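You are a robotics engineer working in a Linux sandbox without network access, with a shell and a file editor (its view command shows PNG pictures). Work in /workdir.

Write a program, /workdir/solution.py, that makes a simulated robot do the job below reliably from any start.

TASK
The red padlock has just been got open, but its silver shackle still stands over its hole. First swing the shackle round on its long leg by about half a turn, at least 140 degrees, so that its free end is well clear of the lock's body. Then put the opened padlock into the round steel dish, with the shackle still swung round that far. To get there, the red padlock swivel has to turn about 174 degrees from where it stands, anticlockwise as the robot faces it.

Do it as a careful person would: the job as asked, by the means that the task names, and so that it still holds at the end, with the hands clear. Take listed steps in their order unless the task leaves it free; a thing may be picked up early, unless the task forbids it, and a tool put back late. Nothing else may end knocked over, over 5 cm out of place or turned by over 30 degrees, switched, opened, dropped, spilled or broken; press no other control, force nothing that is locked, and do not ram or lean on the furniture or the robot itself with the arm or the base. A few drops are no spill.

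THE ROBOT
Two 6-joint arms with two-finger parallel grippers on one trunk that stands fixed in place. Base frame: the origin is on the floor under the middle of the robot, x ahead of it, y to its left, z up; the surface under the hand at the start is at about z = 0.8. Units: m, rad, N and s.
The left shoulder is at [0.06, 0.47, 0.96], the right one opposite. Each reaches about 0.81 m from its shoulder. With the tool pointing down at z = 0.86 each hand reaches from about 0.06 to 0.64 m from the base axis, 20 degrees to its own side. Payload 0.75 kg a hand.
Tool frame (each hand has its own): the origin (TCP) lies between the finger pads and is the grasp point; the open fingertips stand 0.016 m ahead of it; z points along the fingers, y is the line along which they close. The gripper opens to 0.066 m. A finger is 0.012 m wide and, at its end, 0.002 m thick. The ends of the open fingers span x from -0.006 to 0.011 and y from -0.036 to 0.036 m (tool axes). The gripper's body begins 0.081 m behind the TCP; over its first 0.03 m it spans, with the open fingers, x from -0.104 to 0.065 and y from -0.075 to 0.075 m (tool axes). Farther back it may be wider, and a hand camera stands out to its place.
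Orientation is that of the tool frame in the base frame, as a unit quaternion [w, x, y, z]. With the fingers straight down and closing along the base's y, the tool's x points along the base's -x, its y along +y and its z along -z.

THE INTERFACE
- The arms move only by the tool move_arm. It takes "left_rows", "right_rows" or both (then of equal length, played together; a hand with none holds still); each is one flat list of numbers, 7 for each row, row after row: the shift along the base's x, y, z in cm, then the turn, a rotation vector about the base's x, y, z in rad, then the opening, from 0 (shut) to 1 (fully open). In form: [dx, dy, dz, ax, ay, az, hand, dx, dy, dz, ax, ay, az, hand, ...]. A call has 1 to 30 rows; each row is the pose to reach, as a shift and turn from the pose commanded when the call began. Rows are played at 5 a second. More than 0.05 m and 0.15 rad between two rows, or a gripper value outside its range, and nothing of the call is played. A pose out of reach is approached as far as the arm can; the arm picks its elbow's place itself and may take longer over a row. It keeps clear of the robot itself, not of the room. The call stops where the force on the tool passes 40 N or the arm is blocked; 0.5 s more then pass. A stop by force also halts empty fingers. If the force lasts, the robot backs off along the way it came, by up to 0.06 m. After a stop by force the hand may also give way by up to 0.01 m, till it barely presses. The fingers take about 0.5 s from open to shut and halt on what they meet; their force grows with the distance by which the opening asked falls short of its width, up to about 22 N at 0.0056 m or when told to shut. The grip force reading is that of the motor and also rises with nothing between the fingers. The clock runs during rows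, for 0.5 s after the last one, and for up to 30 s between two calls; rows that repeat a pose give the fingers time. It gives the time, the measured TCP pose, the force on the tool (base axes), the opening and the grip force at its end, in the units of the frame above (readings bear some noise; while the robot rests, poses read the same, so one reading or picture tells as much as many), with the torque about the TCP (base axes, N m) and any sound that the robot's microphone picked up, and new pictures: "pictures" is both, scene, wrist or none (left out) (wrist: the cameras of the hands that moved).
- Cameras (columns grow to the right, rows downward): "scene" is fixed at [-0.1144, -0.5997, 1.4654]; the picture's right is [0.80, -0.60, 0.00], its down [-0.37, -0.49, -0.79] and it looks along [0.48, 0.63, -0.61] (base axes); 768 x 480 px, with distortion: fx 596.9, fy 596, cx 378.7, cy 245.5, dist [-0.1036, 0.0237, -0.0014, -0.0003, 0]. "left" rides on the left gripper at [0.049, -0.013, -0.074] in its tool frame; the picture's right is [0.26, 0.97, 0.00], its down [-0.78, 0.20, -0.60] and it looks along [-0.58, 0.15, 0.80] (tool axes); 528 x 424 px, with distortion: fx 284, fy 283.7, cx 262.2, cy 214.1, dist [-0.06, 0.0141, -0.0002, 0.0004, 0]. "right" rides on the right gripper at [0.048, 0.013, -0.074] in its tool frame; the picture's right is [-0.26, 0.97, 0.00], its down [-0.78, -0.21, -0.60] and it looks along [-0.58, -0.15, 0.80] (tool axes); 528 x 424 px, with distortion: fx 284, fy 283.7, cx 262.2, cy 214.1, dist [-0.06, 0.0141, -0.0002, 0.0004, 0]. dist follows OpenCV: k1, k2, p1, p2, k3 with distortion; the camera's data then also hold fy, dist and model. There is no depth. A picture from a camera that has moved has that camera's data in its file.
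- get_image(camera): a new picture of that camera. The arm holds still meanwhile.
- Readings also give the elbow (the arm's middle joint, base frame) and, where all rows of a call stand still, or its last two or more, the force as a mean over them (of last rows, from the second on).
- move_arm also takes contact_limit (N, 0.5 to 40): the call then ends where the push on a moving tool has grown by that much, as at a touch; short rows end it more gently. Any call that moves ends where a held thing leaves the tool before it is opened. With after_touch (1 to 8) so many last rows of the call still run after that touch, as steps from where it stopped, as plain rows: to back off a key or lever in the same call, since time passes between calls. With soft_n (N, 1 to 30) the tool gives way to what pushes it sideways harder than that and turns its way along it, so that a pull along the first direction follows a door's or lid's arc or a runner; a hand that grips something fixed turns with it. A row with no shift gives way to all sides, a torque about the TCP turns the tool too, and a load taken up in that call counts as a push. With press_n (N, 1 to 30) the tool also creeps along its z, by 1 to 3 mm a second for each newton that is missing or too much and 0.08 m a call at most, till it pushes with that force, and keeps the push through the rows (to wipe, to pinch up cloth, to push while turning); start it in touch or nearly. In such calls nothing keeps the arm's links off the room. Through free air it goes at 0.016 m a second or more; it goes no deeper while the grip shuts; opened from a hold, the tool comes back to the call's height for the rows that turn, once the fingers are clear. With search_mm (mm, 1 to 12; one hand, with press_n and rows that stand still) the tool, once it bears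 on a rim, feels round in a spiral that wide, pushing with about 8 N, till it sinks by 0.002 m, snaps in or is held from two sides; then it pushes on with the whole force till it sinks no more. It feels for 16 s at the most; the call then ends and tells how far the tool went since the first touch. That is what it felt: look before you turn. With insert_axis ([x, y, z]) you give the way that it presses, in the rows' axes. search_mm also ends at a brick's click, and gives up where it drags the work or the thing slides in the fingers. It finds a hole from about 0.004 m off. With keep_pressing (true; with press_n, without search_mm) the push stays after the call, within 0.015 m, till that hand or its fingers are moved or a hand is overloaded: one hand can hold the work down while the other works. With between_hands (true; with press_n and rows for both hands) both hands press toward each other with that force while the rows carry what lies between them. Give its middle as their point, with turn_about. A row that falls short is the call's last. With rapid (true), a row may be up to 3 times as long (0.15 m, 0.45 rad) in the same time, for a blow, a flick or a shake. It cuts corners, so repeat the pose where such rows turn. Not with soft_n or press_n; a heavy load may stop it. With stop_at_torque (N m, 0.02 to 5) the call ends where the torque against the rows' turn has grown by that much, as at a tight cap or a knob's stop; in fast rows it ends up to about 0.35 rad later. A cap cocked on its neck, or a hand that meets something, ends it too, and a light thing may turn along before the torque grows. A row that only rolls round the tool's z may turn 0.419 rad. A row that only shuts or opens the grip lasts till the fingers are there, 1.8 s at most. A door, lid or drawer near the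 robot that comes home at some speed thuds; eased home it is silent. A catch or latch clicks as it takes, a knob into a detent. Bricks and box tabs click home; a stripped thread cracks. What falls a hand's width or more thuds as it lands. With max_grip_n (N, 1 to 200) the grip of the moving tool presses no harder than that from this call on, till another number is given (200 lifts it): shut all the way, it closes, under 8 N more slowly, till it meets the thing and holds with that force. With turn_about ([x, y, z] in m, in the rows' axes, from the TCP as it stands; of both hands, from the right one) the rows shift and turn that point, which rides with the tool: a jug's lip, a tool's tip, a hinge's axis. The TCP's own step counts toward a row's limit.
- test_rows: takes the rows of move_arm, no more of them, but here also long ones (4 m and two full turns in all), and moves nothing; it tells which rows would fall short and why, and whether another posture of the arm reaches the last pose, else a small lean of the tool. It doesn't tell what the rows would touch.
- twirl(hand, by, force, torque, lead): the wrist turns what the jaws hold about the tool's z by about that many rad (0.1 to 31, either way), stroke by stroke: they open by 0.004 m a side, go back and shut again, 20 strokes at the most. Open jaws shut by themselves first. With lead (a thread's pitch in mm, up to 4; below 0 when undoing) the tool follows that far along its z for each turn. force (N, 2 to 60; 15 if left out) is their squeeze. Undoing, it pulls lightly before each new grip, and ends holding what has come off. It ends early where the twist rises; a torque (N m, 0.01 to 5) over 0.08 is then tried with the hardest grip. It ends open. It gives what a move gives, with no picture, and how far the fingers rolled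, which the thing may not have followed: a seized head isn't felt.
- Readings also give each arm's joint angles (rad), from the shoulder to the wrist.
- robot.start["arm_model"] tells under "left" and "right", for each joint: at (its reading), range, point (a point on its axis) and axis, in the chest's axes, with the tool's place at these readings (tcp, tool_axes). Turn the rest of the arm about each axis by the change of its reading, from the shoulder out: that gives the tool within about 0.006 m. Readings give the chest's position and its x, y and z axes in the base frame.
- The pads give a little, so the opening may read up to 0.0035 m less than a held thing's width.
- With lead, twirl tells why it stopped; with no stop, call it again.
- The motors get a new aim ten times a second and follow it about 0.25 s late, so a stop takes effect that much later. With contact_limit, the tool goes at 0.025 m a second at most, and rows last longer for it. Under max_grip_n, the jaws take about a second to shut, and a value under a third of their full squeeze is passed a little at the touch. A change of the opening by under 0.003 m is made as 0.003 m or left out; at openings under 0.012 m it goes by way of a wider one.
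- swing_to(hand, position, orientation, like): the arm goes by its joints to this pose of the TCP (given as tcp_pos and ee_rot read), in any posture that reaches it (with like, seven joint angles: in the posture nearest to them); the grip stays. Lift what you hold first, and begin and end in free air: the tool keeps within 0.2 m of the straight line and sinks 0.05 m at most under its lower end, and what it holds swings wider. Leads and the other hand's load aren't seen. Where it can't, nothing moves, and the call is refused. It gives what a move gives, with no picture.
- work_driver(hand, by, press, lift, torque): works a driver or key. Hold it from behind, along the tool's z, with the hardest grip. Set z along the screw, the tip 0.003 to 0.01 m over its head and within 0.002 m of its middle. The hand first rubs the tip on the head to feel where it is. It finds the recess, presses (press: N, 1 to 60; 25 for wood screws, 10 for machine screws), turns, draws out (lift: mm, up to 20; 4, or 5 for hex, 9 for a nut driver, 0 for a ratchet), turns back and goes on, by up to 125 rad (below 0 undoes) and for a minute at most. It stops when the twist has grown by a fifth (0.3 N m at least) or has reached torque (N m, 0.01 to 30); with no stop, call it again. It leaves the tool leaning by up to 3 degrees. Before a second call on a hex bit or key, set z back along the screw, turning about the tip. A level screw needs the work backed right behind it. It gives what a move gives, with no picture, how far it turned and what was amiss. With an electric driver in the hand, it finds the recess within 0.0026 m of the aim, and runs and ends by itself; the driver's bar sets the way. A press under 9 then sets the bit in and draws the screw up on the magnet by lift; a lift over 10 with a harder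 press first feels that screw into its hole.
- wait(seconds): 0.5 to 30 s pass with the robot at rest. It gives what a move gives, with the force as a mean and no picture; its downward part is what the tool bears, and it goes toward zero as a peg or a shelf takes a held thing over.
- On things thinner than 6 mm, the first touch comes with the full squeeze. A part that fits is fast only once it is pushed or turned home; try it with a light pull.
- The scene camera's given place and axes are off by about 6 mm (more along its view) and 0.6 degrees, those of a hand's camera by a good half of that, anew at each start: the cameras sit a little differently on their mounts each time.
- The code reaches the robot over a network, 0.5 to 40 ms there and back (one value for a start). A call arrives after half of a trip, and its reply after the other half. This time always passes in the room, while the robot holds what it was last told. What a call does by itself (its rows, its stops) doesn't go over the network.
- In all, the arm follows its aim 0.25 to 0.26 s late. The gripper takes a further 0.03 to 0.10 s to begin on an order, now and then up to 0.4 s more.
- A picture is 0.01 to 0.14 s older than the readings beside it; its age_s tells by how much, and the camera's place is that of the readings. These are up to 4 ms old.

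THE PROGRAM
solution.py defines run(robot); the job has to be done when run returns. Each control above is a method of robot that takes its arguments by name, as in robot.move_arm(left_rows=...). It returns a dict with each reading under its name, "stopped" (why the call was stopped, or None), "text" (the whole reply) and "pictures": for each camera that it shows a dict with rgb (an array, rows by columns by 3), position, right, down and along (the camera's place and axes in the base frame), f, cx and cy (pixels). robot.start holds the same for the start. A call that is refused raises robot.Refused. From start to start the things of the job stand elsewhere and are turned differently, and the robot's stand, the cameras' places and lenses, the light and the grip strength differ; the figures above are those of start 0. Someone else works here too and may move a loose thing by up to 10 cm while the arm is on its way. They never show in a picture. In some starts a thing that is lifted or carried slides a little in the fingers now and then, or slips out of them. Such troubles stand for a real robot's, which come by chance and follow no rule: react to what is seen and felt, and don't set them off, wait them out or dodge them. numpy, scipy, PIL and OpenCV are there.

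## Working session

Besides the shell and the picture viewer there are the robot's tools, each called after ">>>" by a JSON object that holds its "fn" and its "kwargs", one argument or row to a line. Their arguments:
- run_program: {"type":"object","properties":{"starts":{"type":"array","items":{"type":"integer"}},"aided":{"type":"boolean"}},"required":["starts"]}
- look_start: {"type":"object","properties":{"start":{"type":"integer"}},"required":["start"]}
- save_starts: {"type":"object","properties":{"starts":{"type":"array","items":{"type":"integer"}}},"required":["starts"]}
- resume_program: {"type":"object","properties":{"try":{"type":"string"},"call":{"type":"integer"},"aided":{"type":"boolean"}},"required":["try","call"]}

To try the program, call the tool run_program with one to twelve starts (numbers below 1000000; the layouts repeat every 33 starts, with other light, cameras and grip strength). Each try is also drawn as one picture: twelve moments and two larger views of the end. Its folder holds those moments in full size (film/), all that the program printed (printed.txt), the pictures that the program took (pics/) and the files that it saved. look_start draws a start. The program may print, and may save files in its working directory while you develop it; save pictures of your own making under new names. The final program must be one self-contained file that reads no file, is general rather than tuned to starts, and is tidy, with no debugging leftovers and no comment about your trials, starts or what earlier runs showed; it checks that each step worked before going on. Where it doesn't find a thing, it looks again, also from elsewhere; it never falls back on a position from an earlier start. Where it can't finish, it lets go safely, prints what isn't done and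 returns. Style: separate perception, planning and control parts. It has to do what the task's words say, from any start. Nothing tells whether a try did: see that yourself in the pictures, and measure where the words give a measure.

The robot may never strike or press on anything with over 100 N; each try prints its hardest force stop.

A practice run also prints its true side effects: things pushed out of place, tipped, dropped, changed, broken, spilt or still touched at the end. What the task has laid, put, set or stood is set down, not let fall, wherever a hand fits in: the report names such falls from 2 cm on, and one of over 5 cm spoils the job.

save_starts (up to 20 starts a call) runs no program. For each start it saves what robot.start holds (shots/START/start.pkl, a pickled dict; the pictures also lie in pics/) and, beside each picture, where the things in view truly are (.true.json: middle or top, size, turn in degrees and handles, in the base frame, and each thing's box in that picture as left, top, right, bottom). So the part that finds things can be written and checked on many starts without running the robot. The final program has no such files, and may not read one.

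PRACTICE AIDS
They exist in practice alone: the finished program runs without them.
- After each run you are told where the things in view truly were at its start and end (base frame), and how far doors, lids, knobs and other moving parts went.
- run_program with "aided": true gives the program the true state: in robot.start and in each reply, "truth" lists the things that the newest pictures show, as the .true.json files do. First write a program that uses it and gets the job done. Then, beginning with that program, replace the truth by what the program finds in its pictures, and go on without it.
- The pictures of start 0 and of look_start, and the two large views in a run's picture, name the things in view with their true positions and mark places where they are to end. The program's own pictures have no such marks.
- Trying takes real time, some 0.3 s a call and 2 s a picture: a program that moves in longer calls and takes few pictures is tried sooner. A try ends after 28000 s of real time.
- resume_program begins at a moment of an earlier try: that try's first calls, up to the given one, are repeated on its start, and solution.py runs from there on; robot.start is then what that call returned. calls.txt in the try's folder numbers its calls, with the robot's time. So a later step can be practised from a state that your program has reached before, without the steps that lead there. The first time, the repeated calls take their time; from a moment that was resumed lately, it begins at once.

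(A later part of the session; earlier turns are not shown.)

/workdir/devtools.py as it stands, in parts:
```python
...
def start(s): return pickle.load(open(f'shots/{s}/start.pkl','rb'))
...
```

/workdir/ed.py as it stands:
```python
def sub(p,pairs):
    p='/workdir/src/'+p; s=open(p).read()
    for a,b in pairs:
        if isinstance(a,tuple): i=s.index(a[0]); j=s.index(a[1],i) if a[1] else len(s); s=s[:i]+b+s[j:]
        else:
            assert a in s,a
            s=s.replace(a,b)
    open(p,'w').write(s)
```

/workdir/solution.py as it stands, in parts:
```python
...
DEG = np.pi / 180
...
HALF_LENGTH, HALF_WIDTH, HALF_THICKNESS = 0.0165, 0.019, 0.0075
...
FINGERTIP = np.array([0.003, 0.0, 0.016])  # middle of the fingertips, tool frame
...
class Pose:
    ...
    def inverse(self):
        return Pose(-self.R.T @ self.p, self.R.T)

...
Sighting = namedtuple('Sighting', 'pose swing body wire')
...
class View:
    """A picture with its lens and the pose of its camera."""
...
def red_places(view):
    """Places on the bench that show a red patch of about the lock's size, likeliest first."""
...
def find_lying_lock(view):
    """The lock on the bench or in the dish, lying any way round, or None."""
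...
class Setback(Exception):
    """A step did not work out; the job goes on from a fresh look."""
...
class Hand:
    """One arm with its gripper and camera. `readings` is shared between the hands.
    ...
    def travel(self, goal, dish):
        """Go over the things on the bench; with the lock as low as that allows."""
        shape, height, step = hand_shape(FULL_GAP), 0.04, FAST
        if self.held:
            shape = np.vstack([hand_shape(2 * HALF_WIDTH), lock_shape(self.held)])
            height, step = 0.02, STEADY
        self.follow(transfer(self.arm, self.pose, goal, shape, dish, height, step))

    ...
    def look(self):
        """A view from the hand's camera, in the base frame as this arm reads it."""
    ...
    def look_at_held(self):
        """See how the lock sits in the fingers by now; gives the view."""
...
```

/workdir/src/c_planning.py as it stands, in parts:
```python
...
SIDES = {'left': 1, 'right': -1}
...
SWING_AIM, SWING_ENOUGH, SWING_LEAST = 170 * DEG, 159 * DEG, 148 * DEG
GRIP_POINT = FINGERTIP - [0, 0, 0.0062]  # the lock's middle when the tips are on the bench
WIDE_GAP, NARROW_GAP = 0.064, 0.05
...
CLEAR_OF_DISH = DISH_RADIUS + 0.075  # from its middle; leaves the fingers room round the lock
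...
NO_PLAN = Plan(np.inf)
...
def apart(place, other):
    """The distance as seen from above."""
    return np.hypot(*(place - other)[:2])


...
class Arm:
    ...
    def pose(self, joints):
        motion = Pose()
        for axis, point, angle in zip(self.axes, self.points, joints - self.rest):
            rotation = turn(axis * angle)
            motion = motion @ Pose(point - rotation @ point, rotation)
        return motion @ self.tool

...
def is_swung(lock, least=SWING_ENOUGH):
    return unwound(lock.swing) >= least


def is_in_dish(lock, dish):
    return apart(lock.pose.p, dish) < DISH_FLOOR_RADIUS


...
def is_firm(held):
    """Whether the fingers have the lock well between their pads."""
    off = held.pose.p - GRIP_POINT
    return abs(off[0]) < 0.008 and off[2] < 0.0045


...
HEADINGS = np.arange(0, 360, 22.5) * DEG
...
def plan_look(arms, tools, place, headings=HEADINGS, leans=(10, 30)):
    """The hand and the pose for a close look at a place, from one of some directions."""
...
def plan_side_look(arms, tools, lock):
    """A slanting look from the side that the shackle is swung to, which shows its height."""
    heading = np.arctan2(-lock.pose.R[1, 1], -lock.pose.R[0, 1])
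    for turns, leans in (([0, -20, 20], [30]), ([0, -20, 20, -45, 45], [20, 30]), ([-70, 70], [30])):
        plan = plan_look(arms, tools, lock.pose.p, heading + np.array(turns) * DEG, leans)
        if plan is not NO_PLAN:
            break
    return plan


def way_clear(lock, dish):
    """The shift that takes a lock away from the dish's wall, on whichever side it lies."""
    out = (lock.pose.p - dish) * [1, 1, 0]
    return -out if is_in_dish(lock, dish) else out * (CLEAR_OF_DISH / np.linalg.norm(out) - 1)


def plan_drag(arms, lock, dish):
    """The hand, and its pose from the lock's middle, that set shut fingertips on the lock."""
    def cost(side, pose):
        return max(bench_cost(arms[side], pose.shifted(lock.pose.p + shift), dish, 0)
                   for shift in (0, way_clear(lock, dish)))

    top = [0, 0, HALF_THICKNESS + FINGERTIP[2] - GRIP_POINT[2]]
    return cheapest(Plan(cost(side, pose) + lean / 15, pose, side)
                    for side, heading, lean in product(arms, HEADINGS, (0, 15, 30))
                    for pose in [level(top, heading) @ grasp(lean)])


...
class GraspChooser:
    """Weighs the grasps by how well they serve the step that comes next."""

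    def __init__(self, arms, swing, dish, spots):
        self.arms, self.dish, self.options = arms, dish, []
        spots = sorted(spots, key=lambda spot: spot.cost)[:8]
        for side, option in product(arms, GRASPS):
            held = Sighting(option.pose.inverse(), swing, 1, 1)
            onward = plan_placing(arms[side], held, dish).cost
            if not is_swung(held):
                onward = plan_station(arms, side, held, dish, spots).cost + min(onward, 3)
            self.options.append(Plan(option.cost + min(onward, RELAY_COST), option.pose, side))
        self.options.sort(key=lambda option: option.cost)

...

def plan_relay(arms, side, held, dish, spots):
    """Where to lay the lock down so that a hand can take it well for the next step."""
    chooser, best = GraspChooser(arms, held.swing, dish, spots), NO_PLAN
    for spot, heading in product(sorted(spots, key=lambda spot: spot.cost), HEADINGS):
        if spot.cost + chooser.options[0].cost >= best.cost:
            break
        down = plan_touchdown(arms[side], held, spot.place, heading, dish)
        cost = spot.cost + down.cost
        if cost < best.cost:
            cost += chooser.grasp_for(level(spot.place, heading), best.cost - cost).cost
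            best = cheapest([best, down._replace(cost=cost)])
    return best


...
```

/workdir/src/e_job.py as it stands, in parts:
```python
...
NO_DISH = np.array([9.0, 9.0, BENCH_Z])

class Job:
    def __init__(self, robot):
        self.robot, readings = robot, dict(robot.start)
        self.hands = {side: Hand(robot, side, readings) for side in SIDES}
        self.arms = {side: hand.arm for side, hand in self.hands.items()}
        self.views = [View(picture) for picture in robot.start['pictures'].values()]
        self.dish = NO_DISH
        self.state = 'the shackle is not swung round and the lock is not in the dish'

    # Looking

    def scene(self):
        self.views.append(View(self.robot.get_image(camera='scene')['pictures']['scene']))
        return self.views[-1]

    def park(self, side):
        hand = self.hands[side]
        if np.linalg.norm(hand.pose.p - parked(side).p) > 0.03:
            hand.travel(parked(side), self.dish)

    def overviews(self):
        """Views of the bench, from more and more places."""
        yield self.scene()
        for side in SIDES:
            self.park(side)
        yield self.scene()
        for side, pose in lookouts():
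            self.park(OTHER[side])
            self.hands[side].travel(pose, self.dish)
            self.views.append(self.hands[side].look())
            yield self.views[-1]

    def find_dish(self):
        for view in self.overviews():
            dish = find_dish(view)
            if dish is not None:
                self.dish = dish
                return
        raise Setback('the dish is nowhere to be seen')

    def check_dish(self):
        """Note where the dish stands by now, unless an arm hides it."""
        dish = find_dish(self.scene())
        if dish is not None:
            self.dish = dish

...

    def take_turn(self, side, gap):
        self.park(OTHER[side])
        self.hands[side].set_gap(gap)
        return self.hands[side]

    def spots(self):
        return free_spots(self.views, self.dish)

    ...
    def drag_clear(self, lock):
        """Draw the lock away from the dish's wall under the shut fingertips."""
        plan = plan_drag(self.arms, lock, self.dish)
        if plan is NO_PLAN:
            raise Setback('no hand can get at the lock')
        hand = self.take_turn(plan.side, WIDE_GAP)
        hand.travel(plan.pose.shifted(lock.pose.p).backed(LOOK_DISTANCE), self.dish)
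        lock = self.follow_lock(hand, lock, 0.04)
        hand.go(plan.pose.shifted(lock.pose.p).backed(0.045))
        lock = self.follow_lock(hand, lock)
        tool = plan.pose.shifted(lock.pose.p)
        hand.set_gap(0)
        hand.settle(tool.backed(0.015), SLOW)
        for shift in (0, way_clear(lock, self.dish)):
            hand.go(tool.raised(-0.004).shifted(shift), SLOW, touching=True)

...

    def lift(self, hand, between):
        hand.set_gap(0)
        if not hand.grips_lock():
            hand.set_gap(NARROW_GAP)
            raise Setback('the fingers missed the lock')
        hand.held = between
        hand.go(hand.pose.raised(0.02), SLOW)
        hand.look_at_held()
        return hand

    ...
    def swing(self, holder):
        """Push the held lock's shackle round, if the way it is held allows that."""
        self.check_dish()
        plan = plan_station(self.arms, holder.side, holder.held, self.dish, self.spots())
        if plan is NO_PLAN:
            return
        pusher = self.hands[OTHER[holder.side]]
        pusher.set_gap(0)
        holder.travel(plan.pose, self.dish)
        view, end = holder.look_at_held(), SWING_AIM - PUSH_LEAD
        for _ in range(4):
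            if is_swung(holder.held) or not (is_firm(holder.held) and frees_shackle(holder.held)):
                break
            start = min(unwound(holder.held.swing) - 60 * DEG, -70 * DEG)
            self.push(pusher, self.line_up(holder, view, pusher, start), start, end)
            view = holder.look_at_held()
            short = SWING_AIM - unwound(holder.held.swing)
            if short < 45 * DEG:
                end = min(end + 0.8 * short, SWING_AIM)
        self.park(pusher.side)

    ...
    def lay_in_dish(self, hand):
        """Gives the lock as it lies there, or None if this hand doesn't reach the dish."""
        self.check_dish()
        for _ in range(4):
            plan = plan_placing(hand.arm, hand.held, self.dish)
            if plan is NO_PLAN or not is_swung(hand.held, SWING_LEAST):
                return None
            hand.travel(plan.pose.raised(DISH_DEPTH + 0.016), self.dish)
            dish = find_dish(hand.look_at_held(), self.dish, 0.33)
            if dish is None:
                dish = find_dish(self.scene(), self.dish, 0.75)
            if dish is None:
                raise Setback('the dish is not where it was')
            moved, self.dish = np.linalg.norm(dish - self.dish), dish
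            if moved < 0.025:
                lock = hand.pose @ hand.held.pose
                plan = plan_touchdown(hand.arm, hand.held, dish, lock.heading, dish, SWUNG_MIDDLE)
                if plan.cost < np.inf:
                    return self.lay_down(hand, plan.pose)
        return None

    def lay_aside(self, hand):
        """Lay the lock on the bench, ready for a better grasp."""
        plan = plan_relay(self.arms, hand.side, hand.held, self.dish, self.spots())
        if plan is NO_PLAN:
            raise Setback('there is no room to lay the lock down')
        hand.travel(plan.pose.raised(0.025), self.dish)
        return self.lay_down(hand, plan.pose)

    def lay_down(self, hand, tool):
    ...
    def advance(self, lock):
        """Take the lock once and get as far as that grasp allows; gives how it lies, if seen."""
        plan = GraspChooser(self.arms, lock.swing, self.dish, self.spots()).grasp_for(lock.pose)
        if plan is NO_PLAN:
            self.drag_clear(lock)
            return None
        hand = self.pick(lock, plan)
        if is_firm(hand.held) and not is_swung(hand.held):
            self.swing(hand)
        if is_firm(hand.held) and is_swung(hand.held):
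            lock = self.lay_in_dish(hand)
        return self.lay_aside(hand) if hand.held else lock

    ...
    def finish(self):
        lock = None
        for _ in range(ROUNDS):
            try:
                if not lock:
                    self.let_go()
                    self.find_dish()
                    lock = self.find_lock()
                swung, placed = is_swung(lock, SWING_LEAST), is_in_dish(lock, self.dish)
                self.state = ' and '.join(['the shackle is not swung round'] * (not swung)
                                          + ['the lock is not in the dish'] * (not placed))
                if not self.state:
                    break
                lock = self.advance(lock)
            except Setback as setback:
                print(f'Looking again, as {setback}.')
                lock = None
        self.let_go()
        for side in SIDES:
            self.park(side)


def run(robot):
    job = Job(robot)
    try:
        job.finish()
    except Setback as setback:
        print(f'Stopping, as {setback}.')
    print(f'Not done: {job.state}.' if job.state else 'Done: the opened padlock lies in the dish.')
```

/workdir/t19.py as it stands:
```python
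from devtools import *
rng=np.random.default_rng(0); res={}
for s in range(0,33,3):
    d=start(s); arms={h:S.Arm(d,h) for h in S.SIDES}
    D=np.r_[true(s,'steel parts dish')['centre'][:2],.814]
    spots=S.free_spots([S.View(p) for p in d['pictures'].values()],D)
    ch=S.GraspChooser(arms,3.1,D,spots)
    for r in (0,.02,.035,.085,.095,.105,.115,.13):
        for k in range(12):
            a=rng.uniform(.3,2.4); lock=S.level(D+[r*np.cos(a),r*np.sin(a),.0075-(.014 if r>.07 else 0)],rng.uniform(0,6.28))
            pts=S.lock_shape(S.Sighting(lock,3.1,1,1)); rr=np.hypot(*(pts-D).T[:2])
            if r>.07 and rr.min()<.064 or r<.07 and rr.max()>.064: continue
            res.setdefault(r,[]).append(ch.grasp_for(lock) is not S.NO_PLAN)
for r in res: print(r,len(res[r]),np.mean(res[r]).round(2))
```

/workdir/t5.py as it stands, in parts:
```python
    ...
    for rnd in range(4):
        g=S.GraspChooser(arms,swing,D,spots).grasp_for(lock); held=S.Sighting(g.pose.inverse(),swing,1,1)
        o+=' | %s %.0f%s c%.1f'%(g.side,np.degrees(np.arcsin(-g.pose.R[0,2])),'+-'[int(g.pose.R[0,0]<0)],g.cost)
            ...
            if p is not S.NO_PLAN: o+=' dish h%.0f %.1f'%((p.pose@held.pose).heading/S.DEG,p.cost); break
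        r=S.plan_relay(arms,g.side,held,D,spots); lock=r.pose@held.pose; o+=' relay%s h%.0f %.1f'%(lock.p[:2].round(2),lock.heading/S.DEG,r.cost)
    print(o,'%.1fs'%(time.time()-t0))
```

```bash
cd /workdir && python - <<'EOF'
from ed import sub
sub('c_planning.py',[
("""(([0, -20, 20], [30]), ([0, -20, 20, -45, 45], [20, 30]), ([-70, 70], [30])):""","""(([0, -20, 20], [30]), ([0, -20, 20, -45, 45], [20, 30])):"""),
("""    top = [0, 0, HALF_THICKNESS + FINGERTIP[2] - GRIP_POINT[2]]
""","""    way = way_clear(lock, dish)
    top = [0, 0, HALF_THICKNESS + FINGERTIP[2] - GRIP_POINT[2]] + 0.008 * way / np.linalg.norm(way)
"""),
("                   for shift in (0, way_clear(lock, dish)))","                   for shift in (0, way))"),
("product(arms, HEADINGS, (0, 15, 30))","product(arms, HEADINGS, (0, 15, 30, 45))"),
("    def __init__(self, arms, swing, dish, spots):","    def __init__(self, arms, swung, dish, spots):"),
("            held = Sighting(option.pose.inverse(), swing, 1, 1)","            held = Sighting(option.pose.inverse(), np.pi * swung, 1, 1)"),
("            if not is_swung(held):","            if not swung:"),
("def plan_relay(arms, side, held, dish, spots):","def plan_relay(arms, side, held, swung, dish, spots):"),
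("GraspChooser(arms, held.swing, dish, spots)","GraspChooser(arms, swung, dish, spots)"),
])
sub('e_job.py',[
(("class Job:","    # Looking"),'''class Job:
    """swung: the shackle was pushed round; laid: the lock was set down in the dish.

    Either is taken back as soon as a picture shows otherwise.
    """

    def __init__(self, robot):
        self.robot, readings = robot, dict(robot.start)
        self.hands = {side: Hand(robot, side, readings) for side in SIDES}
        self.arms = {side: hand.arm for side, hand in self.hands.items()}
        self.views = [View(picture) for picture in robot.start['pictures'].values()]
        self.dish = NO_DISH
        self.swung = self.laid = self.confirmed = False

'''),
(("    def check_dish(self):","    def take_turn"),'''    def check_dish(self, view, guess=None, least=0.9):
        """Note where the dish stands by now, if the view shows it."""
        dish = find_dish(view, guess, least)
        if dish is not None:
            self.dish = dish

    def tools(self):
        return {side: hand.pose for side, hand in self.hands.items()}

    def look_from(self, plan):
        hand = self.take_turn(plan.side, WIDE_GAP)
        hand.travel(plan.pose, self.dish)
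        self.views.append(hand.look())
        return self.views[-1]

    def find_lock(self):
        for overview in self.overviews():
            for place in red_places(overview)[:2]:
                plan = plan_look(self.arms, self.tools(), place)
                if plan is NO_PLAN:
                    continue
                view = self.look_from(plan)
                lock = find_lying_lock(view)
                if lock and apart(lock.pose.p, self.dish) < CLEAR_OF_DISH:
                    self.check_dish(view, self.dish, 0.6)
                if lock:
                    return lock
        raise Setback('the red padlock is nowhere to be seen')

    def inspect(self, lock):
        """Look at the shackle from the side, then at the dish with the hands out of the way."""
        plan = plan_side_look(self.arms, self.tools(), lock)
        if plan is not NO_PLAN:
            lock = find_lying_lock(self.look_from(plan))
            if not lock:
                raise Setback("the lock doesn't show from the side")
            self.park(plan.side)
        self.check_dish(self.scene())
        return lock

'''),
("        self.check_dish()\n","        self.check_dish(self.scene())\n"),
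("""    def lift(self, hand, between):
""","""    def lift(self, hand, between):
        self.laid = False
"""),
("            if is_swung(holder.held) or not (is_firm","            if self.swung or not (is_firm"),
("""            view = holder.look_at_held()
            short""","""            view = holder.look_at_held()
            self.swung = is_swung(holder.held)
            short"""),
("""            if plan is NO_PLAN or not is_swung(hand.held, SWING_LEAST):
                return None""","""            if plan is NO_PLAN:
                return None"""),
("""                    return self.lay_down(hand, plan.pose)
        return None""","""                    lock = self.lay_down(hand, plan.pose)
                    self.laid = True
                    return lock
        return None"""),
("hand.side, hand.held, self.dish, self.spots())","hand.side, hand.held, self.swung, self.dish, self.spots())"),
("GraspChooser(self.arms, lock.swing,","GraspChooser(self.arms, self.swung,"),
("""        if is_firm(hand.held) and not is_swung(hand.held):""","""        if is_firm(hand.held) and not self.swung:"""),
("""        if is_firm(hand.held) and is_swung(hand.held):""","""        if is_firm(hand.held) and self.swung:"""),
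(("                swung, placed = ","                lock = self.advance(lock)"),'''                if self.laid:
                    lock = self.inspect(lock)
                self.swung = self.swung and is_swung(lock, SWING_LEAST)
                self.laid = self.laid and is_in_dish(lock, self.dish)
                self.confirmed = self.swung and self.laid
                if self.confirmed:
                    break
'''),
(("def run(robot):",None),'''    def report(self):
        if self.confirmed:
            return 'Done: the opened padlock lies in the dish.'
        steps = {'swinging the shackle round': self.swung, 'laying the lock in the dish': self.laid,
                 'checking the result': self.confirmed}
        return 'Not done: ' + ', '.join(step for step, done in steps.items() if not done) + '.'


def run(robot):
    job = Job(robot)
    try:
        job.finish()
    except Setback as setback:
        print(f'Stopping, as {setback}.')
    print(job.report())
'''),
("""            self.park(side)


    def report""","""            self.park(side)

    def report"""),
])
EOF
sed -i 's/GraspChooser(arms,3.1,D/GraspChooser(arms,True,D/' t19.py; sed -i 's/GraspChooser(arms,swing,D/GraspChooser(arms,swing>1,D/; s/plan_relay(arms,g.side,held,D/plan_relay(arms,g.side,held,swing>1,D/' t5.py
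cat >> src/z_dev.py <<'EOF'
_fd = fit_dish
def fit_dish(view, floor):
    r = _fd(view, floor); print(f'      fit_dish {r[0].round(3)} support {r[1]:.2f}') if view.size[0] < 600 else None
    return r
EOF
cat > src/zz_part.py <<'EOF'

# ---- harness: first push ends early; side views are saved with the truth ----
_sw, _ins = Job.swing, Job.inspect
_sides = []
def _swing(s, holder):
    global SWING_AIM, is_swung
    if getattr(s, 'once', False): return _sw(s, holder)
    rng = np.random.default_rng(int(s.robot.start['pictures']['scene']['rgb'].sum()))
    aim, real = SWING_AIM, is_swung
    SWING_AIM = rng.uniform(105, 160) * DEG; is_swung = lambda *a: True
    print('Looking: harness aim', round(SWING_AIM / DEG))
    try: _sw(s, holder)
    finally: SWING_AIM, is_swung = aim, real
    s.once = s.swung
    if s.swung: globals()['SWING_LEAST'] = -9
def _inspect(s, lock):
    globals()['SWING_LEAST'] = 148 * DEG
    heading = np.arctan2(-lock.pose.R[1, 1], -lock.pose.R[0, 1])
    for t, lean in ((-25, 30), (0, 30), (25, 30), (45, 20)):
        plan = plan_look(s.arms, s.tools(), lock.pose.p, [heading + t * DEG], [lean])
        if plan is NO_PLAN: continue
        v = s.look_from(plan); tr = s.robot.get_image(camera='scene').get('truth'); tr2 = s.robot.get_image(camera=plan.side).get('truth')
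        _sides.append((v.picture, (v.pose.p, v.pose.R), (lock.pose.p, lock.pose.R, lock.swing), tr, tr2, t))
        _pickle.dump(_sides, open('sides.pkl', 'wb'))
    return _ins(s, lock)
Job.swing, Job.inspect = _swing, _inspect
EOF
./build.sh dev; cat src/zz_part.py >> solution.py; awk 'length>100 {print FILENAME": "FNR": "length}' src/[a-e]*.py; tail -50 src/e_job.py
```

```text
    def let_go(self):
        """Lay down what is held, and take the hands off the bench into good postures."""
        for hand in sorted(self.hands.values(), key=lambda hand: bool(hand.held)):
            if hand.held and hand.grips_lock():
                self.park(OTHER[hand.side])
                self.lay_aside(hand)
            if hand.pose.p[2] < BENCH_Z + 0.12:
                hand.release(self.dish)
                hand.go(hand.pose.backed(0.06).raised(0.02), SLOW, touching=hand.astray)
            if hand.astray:
                hand.regain_posture()

    def finish(self):
        lock = None
        for _ in range(ROUNDS):
            try:
                if not lock:
                    self.let_go()
                    self.find_dish()
                    lock = self.find_lock()
                if self.laid:
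                    lock = self.inspect(lock)
                self.swung = self.swung and is_swung(lock, SWING_LEAST)
                self.laid = self.laid and is_in_dish(lock, self.dish)
                self.confirmed = self.swung and self.laid
                if self.confirmed:
                    break
                lock = self.advance(lock)
            except Setback as setback:
                print(f'Looking again, as {setback}.')
                lock = None
        self.let_go()
        for side in SIDES:
            self.park(side)

    def report(self):
        if self.confirmed:
            return 'Done: the opened padlock lies in the dish.'
        steps = {'swinging the shackle round': self.swung, 'laying the lock in the dish': self.laid,
                 'checking the result': self.confirmed}
        return 'Not done: ' + ', '.join(step for step, done in steps.items() if not done) + '.'


def run(robot):
    job = Job(robot)
    try:
        job.finish()
    except Setback as setback:
        print(f'Stopping, as {setback}.')
    print(job.report())
```

>>> {"fn": "run_program", "kwargs": {
  "starts": [70,73,76,82,83,97],
  "aided": true
}}

```text
start 70: the program ran to its end; ended at 439 s after 239 calls; force stops 0; side effects: none; picture: runs/019_start70/film.png
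truly, at the start (base frame, m): red padlock middle [0.439, 0.0, 0.808], turned -91.0 degrees; steel parts dish middle [0.319, -0.198, 0.821], turned 113.0 degrees; red padlock shackle middle [0.404, 0.001, 0.807], slid to 0.008 (shut 0.0, open 0.008); red padlock key middle [0.457, 0.0, 0.808], turned -91.0 degrees; twenty-two millimetre spanner middle [0.538, -0.239, 0.804], turned -88.0 degrees; twenty-four millimetre spanner middle [0.546, -0.515, 0.805], turned 91.0 degrees; small padlock shackle middle [0.696, -0.332, 0.844], slid to 0.0001 (shut 0.0, open 0.008); blue padlock shackle middle [0.632, 0.029, 0.809], slid to 0.0001 (shut 0.0, open 0.009); small padlock middle [0.696, -0.332, 0.816], turned 145.0 degrees
truly, at the end (base frame, m): red padlock middle [0.401, -0.003, 0.819], turned 177.0 degrees; steel parts dish middle [0.319, -0.198, 0.821], turned 113.0 degrees; red padlock key middle [0.4, -0.021, 0.818], turned -167.0 degrees; red padlock shackle middle [0.417, 0.032, 0.804], slid to 0.008 (shut 0.0, open 0.008); blue padlock shackle middle [0.632, 0.029, 0.809], slid to 0.0001 (shut 0.0, open 0.009); blue padlock middle [0.662, 0.042, 0.809], turned -65.0 degrees; twenty-two millimetre spanner middle [0.538, -0.239, 0.804], turned -88.0 degrees; blue padlock key middle [0.681, 0.05, 0.809], turned -65.0 degrees
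truly, parts that move: red padlock shackle slides from 0 (shut) to 8 (open) mm: 8 at the start, 8 to 8 on the way, 8 at the end; small padlock shackle slides from 0 (shut) to 8 (open) mm: 0.1 at the start, 0.1 to 0.1 on the way, 0.1 at the end; blue padlock shackle slides from 0 (shut) to 9 (open) mm: 0.1 at the start, 0.1 to 0.1 on the way, 0.1 at the end; vice jaw slides from 0 (shut) to 80 (open) mm: -0 at the start, -0 to -0 on the way, -0 at the end; red padlock cylinder turns from 0 (shut) to 75 (open) degrees: -0 at the start, -0 to -0 on the way, -0 at the end; vice screw bar turns from 0 (shut) to 200 (open) degrees: -0 at the start, -0 to -0 on the way, -0 at the end; big padlock shackle slides from 0 (shut) to 11 (open) mm: 0.1 at the start, 0.1 to 0.1 on the way, 0.1 at the end
Looking again, as the lock is not where it was.
Looking: harness aim 107
Looking again, as the lock slipped out of the fingers.
Looking: harness aim 107
Looking again, as the lock slipped out of the fingers.
Looking again, as the lock is not where it was.
Looking again, as the lock is not where it was.
Looking again, as the lock is not where it was.
Looking again, as the lock is not where it was.
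Looking again, as the lock is not where it was.
Looking again, as the lock is not where it was.
Looking again, as the lock is not where it was.
Looking again, as the lock is not where it was.
Looking again, as the lock is not where it was.
Looking again, as the lock is not where it was.
Looking again, as the lock is not where it was.
Stopping, as the right arm was stopped: it fell short.
Not done: laying the lock in the dish, checking the result.

start 73: the program ran to its end; ended at 1231 s after 756 calls; force stops 0; side effects: none; picture: runs/019_start73/film.png
truly, at the start (base frame, m): red padlock middle [0.439, 0.0, 0.808], turned -91.0 degrees; steel parts dish middle [0.363, -0.195, 0.821], turned 53.0 degrees; red padlock shackle middle [0.404, 0.001, 0.807], slid to 0.008 (shut 0.0, open 0.008); red padlock key middle [0.457, 0.0, 0.808], turned -91.0 degrees; twenty-two millimetre spanner middle [0.538, -0.239, 0.804], turned -88.0 degrees; blue padlock shackle middle [0.632, 0.029, 0.809], slid to 0.0001 (shut 0.0, open 0.009)
truly, at the end (base frame, m): red padlock middle [0.375, -0.007, 0.808], turned 106.0 degrees; steel parts dish middle [0.355, -0.214, 0.821], turned 53.0 degrees; twenty-two millimetre spanner middle [0.538, -0.239, 0.804], turned -88.0 degrees; vice jaw middle [0.62, 0.42, 0.87], slid to -0.0 (shut 0.0, open 0.08); twenty-four millimetre spanner middle [0.546, -0.515, 0.805], turned 91.0 degrees; vice screw bar middle [0.62, 0.495, 0.846], turned to -0.0 degrees (shut 0.0, open 200.0); red padlock key middle [0.358, -0.011, 0.808], turned 104.0 degrees
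truly, parts that move: red padlock shackle slides from 0 (shut) to 8 (open) mm: 8 at the start, 8 to 8 on the way, 8 at the end; blue padlock shackle slides from 0 (shut) to 9 (open) mm: 0.1 at the start, 0.1 to 0.1 on the way, 0.1 at the end; vice jaw slides from 0 (shut) to 80 (open) mm: -0 at the start, -0 to -0 on the way, -0 at the end; vice screw bar turns from 0 (shut) to 200 (open) degrees: -0 at the start, -0 to -0 on the way, -0 at the end; small padlock shackle slides from 0 (shut) to 8 (open) mm: 0.1 at the start, 0.1 to 0.1 on the way, 0.1 at the end; red padlock cylinder turns from 0 (shut) to 75 (open) degrees: -0 at the start, -0 to -0 on the way, -0 at the end
Looking: harness aim 121
Looking again, as the lock is not where it was.
Looking again, as the lock doesn't show between the fingers.
Not done: swinging the shackle round, laying the lock in the dish, checking the result.

start 76: the program ran to its end; ended at 701 s after 425 calls; force stops 0; side effects: none; picture: runs/019_start76/film.png
truly, at the start (base frame, m): red padlock middle [0.439, 0.0, 0.808], turned -91.0 degrees; steel parts dish middle [0.336, -0.357, 0.821], turned -60.0 degrees; red padlock shackle middle [0.404, 0.001, 0.807], slid to 0.008 (shut 0.0, open 0.008); red padlock key middle [0.457, 0.0, 0.808], turned -91.0 degrees; twenty-two millimetre spanner middle [0.538, -0.239, 0.804], turned -88.0 degrees; blue padlock shackle middle [0.632, 0.029, 0.809], slid to 0.0001 (shut 0.0, open 0.009); blue padlock middle [0.662, 0.042, 0.809], turned -65.0 degrees; twenty-four millimetre spanner middle [0.546, -0.515, 0.805], turned 91.0 degrees; blue padlock key middle [0.681, 0.05, 0.809], turned -65.0 degrees; small padlock shackle middle [0.696, -0.332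, 0.844], slid to 0.0001 (shut 0.0, open 0.008); small padlock middle [0.696, -0.332, 0.816], turned 145.0 degrees
truly, at the end (base frame, m): red padlock middle [0.348, -0.312, 0.822], turned 68.0 degrees; steel parts dish middle [0.35, -0.326, 0.821], turned -63.0 degrees; red padlock key middle [0.331, -0.305, 0.822], turned 68.0 degrees; red padlock shackle middle [0.372, -0.349, 0.821], slid to 0.008 (shut 0.0, open 0.008); twenty-two millimetre spanner middle [0.538, -0.239, 0.804], turned -88.0 degrees; vice jaw middle [0.62, 0.42, 0.87], slid to -0.0 (shut 0.0, open 0.08); twenty-four millimetre spanner middle [0.546, -0.515, 0.805], turned 91.0 degrees; vice screw bar middle [0.62, 0.495, 0.846], turned to -0.0 degrees (shut 0.0, open 200.0)
truly, parts that move: red padlock shackle slides from 0 (shut) to 8 (open) mm: 8 at the start, 8 to 8 on the way, 8 at the end; blue padlock shackle slides from 0 (shut) to 9 (open) mm: 0.1 at the start, 0.1 to 0.1 on the way, 0.1 at the end; small padlock shackle slides from 0 (shut) to 8 (open) mm: 0.1 at the start, 0.1 to 0.1 on the way, 0.1 at the end; vice jaw slides from 0 (shut) to 80 (open) mm: -0 at the start, -0 to -0 on the way, -0 at the end; vice screw bar turns from 0 (shut) to 200 (open) degrees: -0 at the start, -0 to -0 on the way, -0 at the end; red padlock cylinder turns from 0 (shut) to 75 (open) degrees: -0 at the start, -0 to -0 on the way, -0 at the end
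Looking: harness aim 151
Looking again, as the right arm was stopped: it fell short.
Done: the opened padlock lies in the dish.

start 82: the program ran to its end; ended at 673 s after 426 calls; force stops 0; side effects: none; picture: runs/019_start82/film.png
truly, at the start (base frame, m): red padlock middle [0.439, 0.0, 0.808], turned -91.0 degrees; steel parts dish middle [0.343, -0.228, 0.821], turned 21.0 degrees; red padlock shackle middle [0.404, 0.001, 0.807], slid to 0.008 (shut 0.0, open 0.008); red padlock key middle [0.457, 0.0, 0.808], turned -91.0 degrees; blue padlock shackle middle [0.632, 0.029, 0.809], slid to 0.0001 (shut 0.0, open 0.009); twenty-two millimetre spanner middle [0.538, -0.239, 0.804], turned -88.0 degrees; blue padlock middle [0.662, 0.042, 0.809], turned -65.0 degrees; blue padlock key middle [0.681, 0.05, 0.809], turned -65.0 degrees
truly, at the end (base frame, m): red padlock middle [0.342, -0.208, 0.822], turned 90.0 degrees; steel parts dish middle [0.344, -0.217, 0.821], turned 20.0 degrees; red padlock shackle middle [0.377, -0.233, 0.821], slid to 0.008 (shut 0.0, open 0.008); red padlock key middle [0.323, -0.208, 0.822], turned 91.0 degrees; twenty-two millimetre spanner middle [0.538, -0.239, 0.804], turned -88.0 degrees; vice jaw middle [0.62, 0.42, 0.87], slid to -0.0 (shut 0.0, open 0.08); twenty-four millimetre spanner middle [0.546, -0.515, 0.805], turned 91.0 degrees
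truly, parts that move: red padlock shackle slides from 0 (shut) to 8 (open) mm: 8 at the start, 8 to 8 on the way, 8 at the end; blue padlock shackle slides from 0 (shut) to 9 (open) mm: 0.1 at the start, 0.1 to 0.1 on the way, 0.1 at the end; vice jaw slides from 0 (shut) to 80 (open) mm: -0 at the start, -0 to -0 on the way, -0 at the end; small padlock shackle slides from 0 (shut) to 8 (open) mm: 0.1 at the start, 0.1 to 0.1 on the way, 0.1 at the end; vice screw bar turns from 0 (shut) to 200 (open) degrees: -0 at the start, -0 to -0 on the way, -0 at the end; red padlock cylinder turns from 0 (shut) to 75 (open) degrees: -0 at the start, -0 to -0 on the way, -0 at the end
Looking: harness aim 142
Looking again, as the lock slipped out of the fingers.
Looking: harness aim 142
Looking again, as the right arm was stopped: it fell short.
Looking: harness aim 142
Looking again, as the lock is not where it was.
Done: the opened padlock lies in the dish.

start 83: the program ran to its end; ended at 1185 s after 751 calls; force stops 0; side effects: none; picture: runs/019_start83/film.png
truly, at the start (base frame, m): red padlock middle [0.439, 0.0, 0.808], turned -91.0 degrees; steel parts dish middle [0.324, -0.285, 0.821], turned 112.0 degrees; red padlock shackle middle [0.404, 0.001, 0.807], slid to 0.008 (shut 0.0, open 0.008); red padlock key middle [0.457, 0.0, 0.808], turned -91.0 degrees; blue padlock shackle middle [0.632, 0.029, 0.809], slid to 0.0001 (shut 0.0, open 0.009); blue padlock middle [0.662, 0.042, 0.809], turned -65.0 degrees; twenty-two millimetre spanner middle [0.538, -0.239, 0.804], turned -88.0 degrees; blue padlock key middle [0.681, 0.05, 0.809], turned -65.0 degrees
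truly, at the end (base frame, m): red padlock middle [0.347, -0.272, 0.822], turned -92.0 degrees; steel parts dish middle [0.342, -0.258, 0.821], turned 112.0 degrees; red padlock key middle [0.365, -0.272, 0.822], turned -91.0 degrees; red padlock shackle middle [0.312, -0.245, 0.821], slid to 0.008 (shut 0.0, open 0.008); twenty-two millimetre spanner middle [0.538, -0.239, 0.804], turned -88.0 degrees; twenty-four millimetre spanner middle [0.546, -0.515, 0.805], turned 91.0 degrees; vice jaw middle [0.62, 0.42, 0.87], slid to -0.0 (shut 0.0, open 0.08)
truly, parts that move: red padlock shackle slides from 0 (shut) to 8 (open) mm: 8 at the start, 8 to 8 on the way, 8 at the end; blue padlock shackle slides from 0 (shut) to 9 (open) mm: 0.1 at the start, 0.1 to 0.1 on the way, 0.1 at the end; small padlock shackle slides from 0 (shut) to 8 (open) mm: 0.1 at the start, 0.1 to 0.1 on the way, 0.1 at the end; vice jaw slides from 0 (shut) to 80 (open) mm: -0 at the start, -0 to -0 on the way, -0 at the end; red padlock cylinder turns from 0 (shut) to 75 (open) degrees: -0 at the start, -0 to -0 on the way, -0 at the end; vice screw bar turns from 0 (shut) to 200 (open) degrees: -0 at the start, -0 to -0 on the way, -0 at the end
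Looking: harness aim 139
Done: the opened padlock lies in the dish.

start 97: the program ran to its end; ended at 511 s after 525 calls; force stops 0; side effects: none; picture: runs/019_start97/film.png
truly, at the start (base frame, m): red padlock middle [0.439, 0.0, 0.808], turned -91.0 degrees; steel parts dish middle [0.382, -0.144, 0.821], turned -111.0 degrees; red padlock shackle middle [0.404, 0.001, 0.807], slid to 0.008 (shut 0.0, open 0.008); red padlock key middle [0.457, 0.0, 0.808], turned -91.0 degrees; blue padlock shackle middle [0.632, 0.029, 0.809], slid to 0.0001 (shut 0.0, open 0.009); blue padlock middle [0.662, 0.042, 0.809], turned -65.0 degrees; twenty-two millimetre spanner middle [0.538, -0.239, 0.804], turned -88.0 degrees; blue padlock key middle [0.681, 0.05, 0.809], turned -65.0 degrees
truly, at the end (base frame, m): red padlock middle [0.439, 0.0, 0.808], turned -91.0 degrees; steel parts dish middle [0.382, -0.144, 0.821], turned -111.0 degrees; twenty-two millimetre spanner middle [0.538, -0.239, 0.804], turned -88.0 degrees; vice jaw middle [0.62, 0.42, 0.87], slid to -0.0 (shut 0.0, open 0.08); twenty-four millimetre spanner middle [0.546, -0.515, 0.805], turned 91.0 degrees; vice screw bar middle [0.62, 0.495, 0.846], turned to -0.0 degrees (shut 0.0, open 200.0)
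truly, parts that move: red padlock shackle slides from 0 (shut) to 8 (open) mm: 8 at the start, 8 to 8 on the way, 8 at the end; blue padlock shackle slides from 0 (shut) to 9 (open) mm: 0.1 at the start, 0.1 to 0.1 on the way, 0.1 at the end; small padlock shackle slides from 0 (shut) to 8 (open) mm: 0.1 at the start, 0.1 to 0.1 on the way, 0.1 at the end; vice jaw slides from 0 (shut) to 80 (open) mm: -0 at the start, -0 to -0 on the way, -0 at the end; vice screw bar turns from 0 (shut) to 200 (open) degrees: -0 at the start, -0 to -0 on the way, -0 at the end
Looking again, as the fingers don't get round the lock.
Looking again, as the fingers don't get round the lock.
Looking again, as the fingers don't get round the lock.
Looking again, as the fingers don't get round the lock.
Looking again, as the fingers don't get round the lock.
Looking again, as the fingers don't get round the lock.
Looking again, as the fingers don't get round the lock.
Looking again, as the fingers don't get round the lock.
Looking again, as the fingers don't get round the lock.
Looking again, as the fingers don't get round the lock.
Looking again, as the fingers don't get round the lock.
Looking again, as the fingers don't get round the lock.
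Looking again, as the fingers don't get round the lock.
Looking again, as the fingers don't get round the lock.
Not done: swinging the shackle round, laying the lock in the dish, checking the result.
```

```bash
cd /workdir; head -48 runs/019_start97/trace.txt | cut -c1-170; python show.py 019_start97 2 3 4 5 6 7 8 9 10 11 12 13
```

```text
   [0] find_dish: [ 0.4012 -0.1424  0.814 ] (1.7s)
   [1] red_places: [array([0.455 , 0.0009, 0.8075])] (0.0s)
   [2] plan_look: cost 0.7 left None p[397.7   0.9 912.7] x[-0.87  0.   -0.5 ] z[ 0.5  -0.   -0.87] (0.1s)
4 park/travel right n7 p[ 300. -364. 1069.] err[-0.4 -4.  -0.9][-0.2  0.3  0.2] F[11.  6.  7.] gap 0.0659 
7 look_from/travel left n7 p[398.   1. 905.] err[ 0.5  0.3 -7.4][0.1 0.5 0. ] F[ 3. -5.  6.] gap 0.0659 
   [2] find_lying_lock: p[430.2  -5.1 805.7] x[-1.   -0.   -0.03] z[-0.03  0.05  1.  ] phi 7 b 0.71 w 0.54 (0.2s)
      fit_dish [ 0.376 -0.146  0.816] support 0.26
   [3] find_dish: None (0.6s)
   grasp cost 4.9 right 0.05 p[-0.4  0.  10.2] x[ 0.97  0.   -0.26] z[-0.26  0.   -0.97]
11 park/travel left n14 p[ 300.  361. 1068.] err[-0.1  1.  -1.7][ 0.3  0.5 -0.2] F[12. -7.  6.] gap 0.0659 
16 pick/travel right n14 p[400.   2. 899.] err[-5.3  2.1 -3.3][ 0.   0.3 -0.2] F[-13. -26.  -4.] gap 0.05 
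   [4] follow_lying_lock: p[438.   -0.1 798.7] x[-1.    0.03 -0.01] z[-0.01 -0.04  1.  ] phi 12 b 0.69 w 1.00 (0.1s)
18 advance/pick right n3 p[425.   1. 849.] err[-1.7  2.6 -3.3][0.4 0.1 0. ] F[2. 2. 5.] gap 0.05 
   [5] follow_lying_lock: p[440.3  -1.4 799.9] x[-1.    0.04 -0.04] z[-0.04 -0.06  1.  ] phi 16 b 0.67 w 1.01 (0.1s)
19 advance/pick right n2 p[432.  -2. 830.] err[-1.5  0.8 -1.1][-0.2 -0.1  0.2] F[3. 6. 5.] gap 0.05 
   [6] follow_lying_lock: p[442.6  -2.7 800.4] x[-1.    0.05  0.05] z[ 0.05 -0.04  1.  ] phi -1 b 0.80 w 0.96 (0.1s)
21 pick/settle right n5 p[442.  -1. 836.] err[2.6 2.6 5.5][ 0.3 -0.5  0. ] F[-18. -24.   1.] gap 0.05 
22 pick/settle right n1 p[439.  -3. 830.] err[ 0.   0.5 -0.4][ 0.1  0.3 -0.2] F[18. 26. -2.] gap 0.05 
23 advance/pick right n3 p[444.  -0. 819.] err[ 0.6  2.9 10.5][ 0.5 -0.3  0.4] F[-19. -22.  11.] gap 0.0489 
   [7] follow_lying_lock: p[442.1  -1.7 801.9] x[-1.    0.06  0.08] z[ 0.08 -0.04  1.  ] phi 5 b 0.51 w 0.89 (0.1s)
24 advance/pick right n2 p[445.   1. 819.] err[ 1.3  3.1 11.3][ 0.8 -0.4  0.2] F[-19. -24.   8.] gap 0.0491 
   [8] follow_lying_lock: p[441.7  -1.7 801.9] x[-1.    0.06  0.07] z[ 0.07 -0.04  1.  ] phi 5 b 0.46 w 0.81 (0.1s)
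26 advance/pick right n2 p[433.  -4. 856.] err[-1.4 -0.7 -0. ][-0.1  0.1  0.1] F[18. 24. -2.] gap 0.05 
   [9] follow_lying_lock: p[439.9  -0.7 801. ] x[-1.    0.03 -0.08] z[-0.08 -0.06  0.99] phi 15 b 0.67 w 0.95 (0.1s)
27 advance/pick right n4 p[430.  -3. 831.] err[-2.  -0.4 -0.7][-0.1  0.1  0.3] F[17. 24. -4.] gap 0.05 
   [10] follow_lying_lock: p[442.9  -3.  800.8] x[-1.    0.05  0.05] z[ 0.05 -0.04  1.  ] phi -0 b 0.81 w 0.94 (0.1s)
29 pick/settle right n7 p[441.  -4. 831.] err[ 1.4 -0.   0.4][ 0.2 -0.   0. ] F[-16. -23.   1.] gap 0.05 
31 advance/pick right n3 p[444.  -1. 819.] err[ 0.7  2.7 10. ][ 0.7 -0.6  0.3] F[-21. -24.  11.] gap 0.0489 
   [11] follow_lying_lock: p[442.2  -1.9 802. ] x[-0.99  0.06  0.1 ] z[ 0.09 -0.04  0.99] phi 2 b 0.50 w 0.89 (0.1s)
32 advance/pick right n3 p[445.  -1. 819.] err[ 1.3  1.7 10.9][ 0.7 -1.   0.3] F[-18. -23.   8.] gap 0.0493 
   [12] follow_lying_lock: p[441.9  -1.8 801.7] x[-1.    0.05  0.06] z[ 0.06 -0.05  1.  ] phi 3 b 0.47 w 0.82 (0.1s)
34 advance/pick right n2 p[434.  -3. 857.] err[0.1 0.3 1.3][ 0.  -0.1  0.2] F[19. 24. -3.] gap 0.05 
   [13] follow_lying_lock: p[440.1  -0.4 801. ] x[-1.    0.04 -0.08] z[-0.09 -0.06  0.99] phi 9 b 0.67 w 0.85 (0.1s)
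35 advance/pick right n4 p[432.  -2. 830.] err[-0.3 -0.1 -1.3][-0.3  0.3 -0.1] F[16. 24. -4.] gap 0.05 
   [14] follow_lying_lock: p[442.9  -3.  800.6] x[-1.    0.05  0.05] z[ 0.05 -0.04  1.  ] phi -0 b 0.83 w 0.95 (0.1s)
37 pick/settle right n6 p[439.  -3. 831.] err[-0.3  0.8  1. ][-0.1 -0.3 -0.1] F[-18. -23.   0.] gap 0.05 
39 advance/pick right n3 p[444.  -2. 819.] err[ 0.3  1.4 10.4][ 0.4 -0.6  0.4] F[-20. -25.  11.] gap 0.0487 
   [15] follow_lying_lock: p[441.6  -2.  801.8] x[-1.    0.05  0.06] z[ 0.06 -0.05  1.  ] phi 2 b 0.51 w 0.81 (0.1s)
40 advance/pick right n2 p[444.  -2. 819.] err[ 1.8  0.7 11. ][ 0.5 -0.8  0.6] F[ -8. -10.  15.] gap 0.0483 
   [16] follow_lying_lock: p[441.9  -1.6 801.9] x[-1.    0.06  0.07] z[ 0.07 -0.04  1.  ] phi 3 b 0.49 w 0.80 (0.1s)
Looking again, as the fingers don't get round the lock.
44 let_go right n10 p[430.  -4. 896.] err[-1.5  1.2 -1.4][-0.1  0.2  0.1] F[ -2.  -2. -10.] gap 0.05 
   [17] find_dish: [ 0.4012 -0.1424  0.814 ] (1.7s)
   [18] red_places: [array([0.4547, 0.0009, 0.8075])] (0.0s)
   [19] plan_look: cost 0.5 right None p[397.4   0.9 912.7] x[-0.87  0.   -0.5 ] z[ 0.5  -0.   -0.87] (0.0s)
49 look_from/travel right n5 p[397.   1. 914.] err[ 0.  -0.3  1.5][0.4 0.1 0.2] F[12. 23. -1.] gap 0.064 
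   [19] find_lying_lock: p[436.6  -0.9 799.2] x[-1.    0.03 -0.04] z[-0.04 -0.02  1.  ] phi 6 b 0.66 w 0.41 (0.3s)
      fit_dish [ 0.372 -0.136  0.81 ] support 0.47
```

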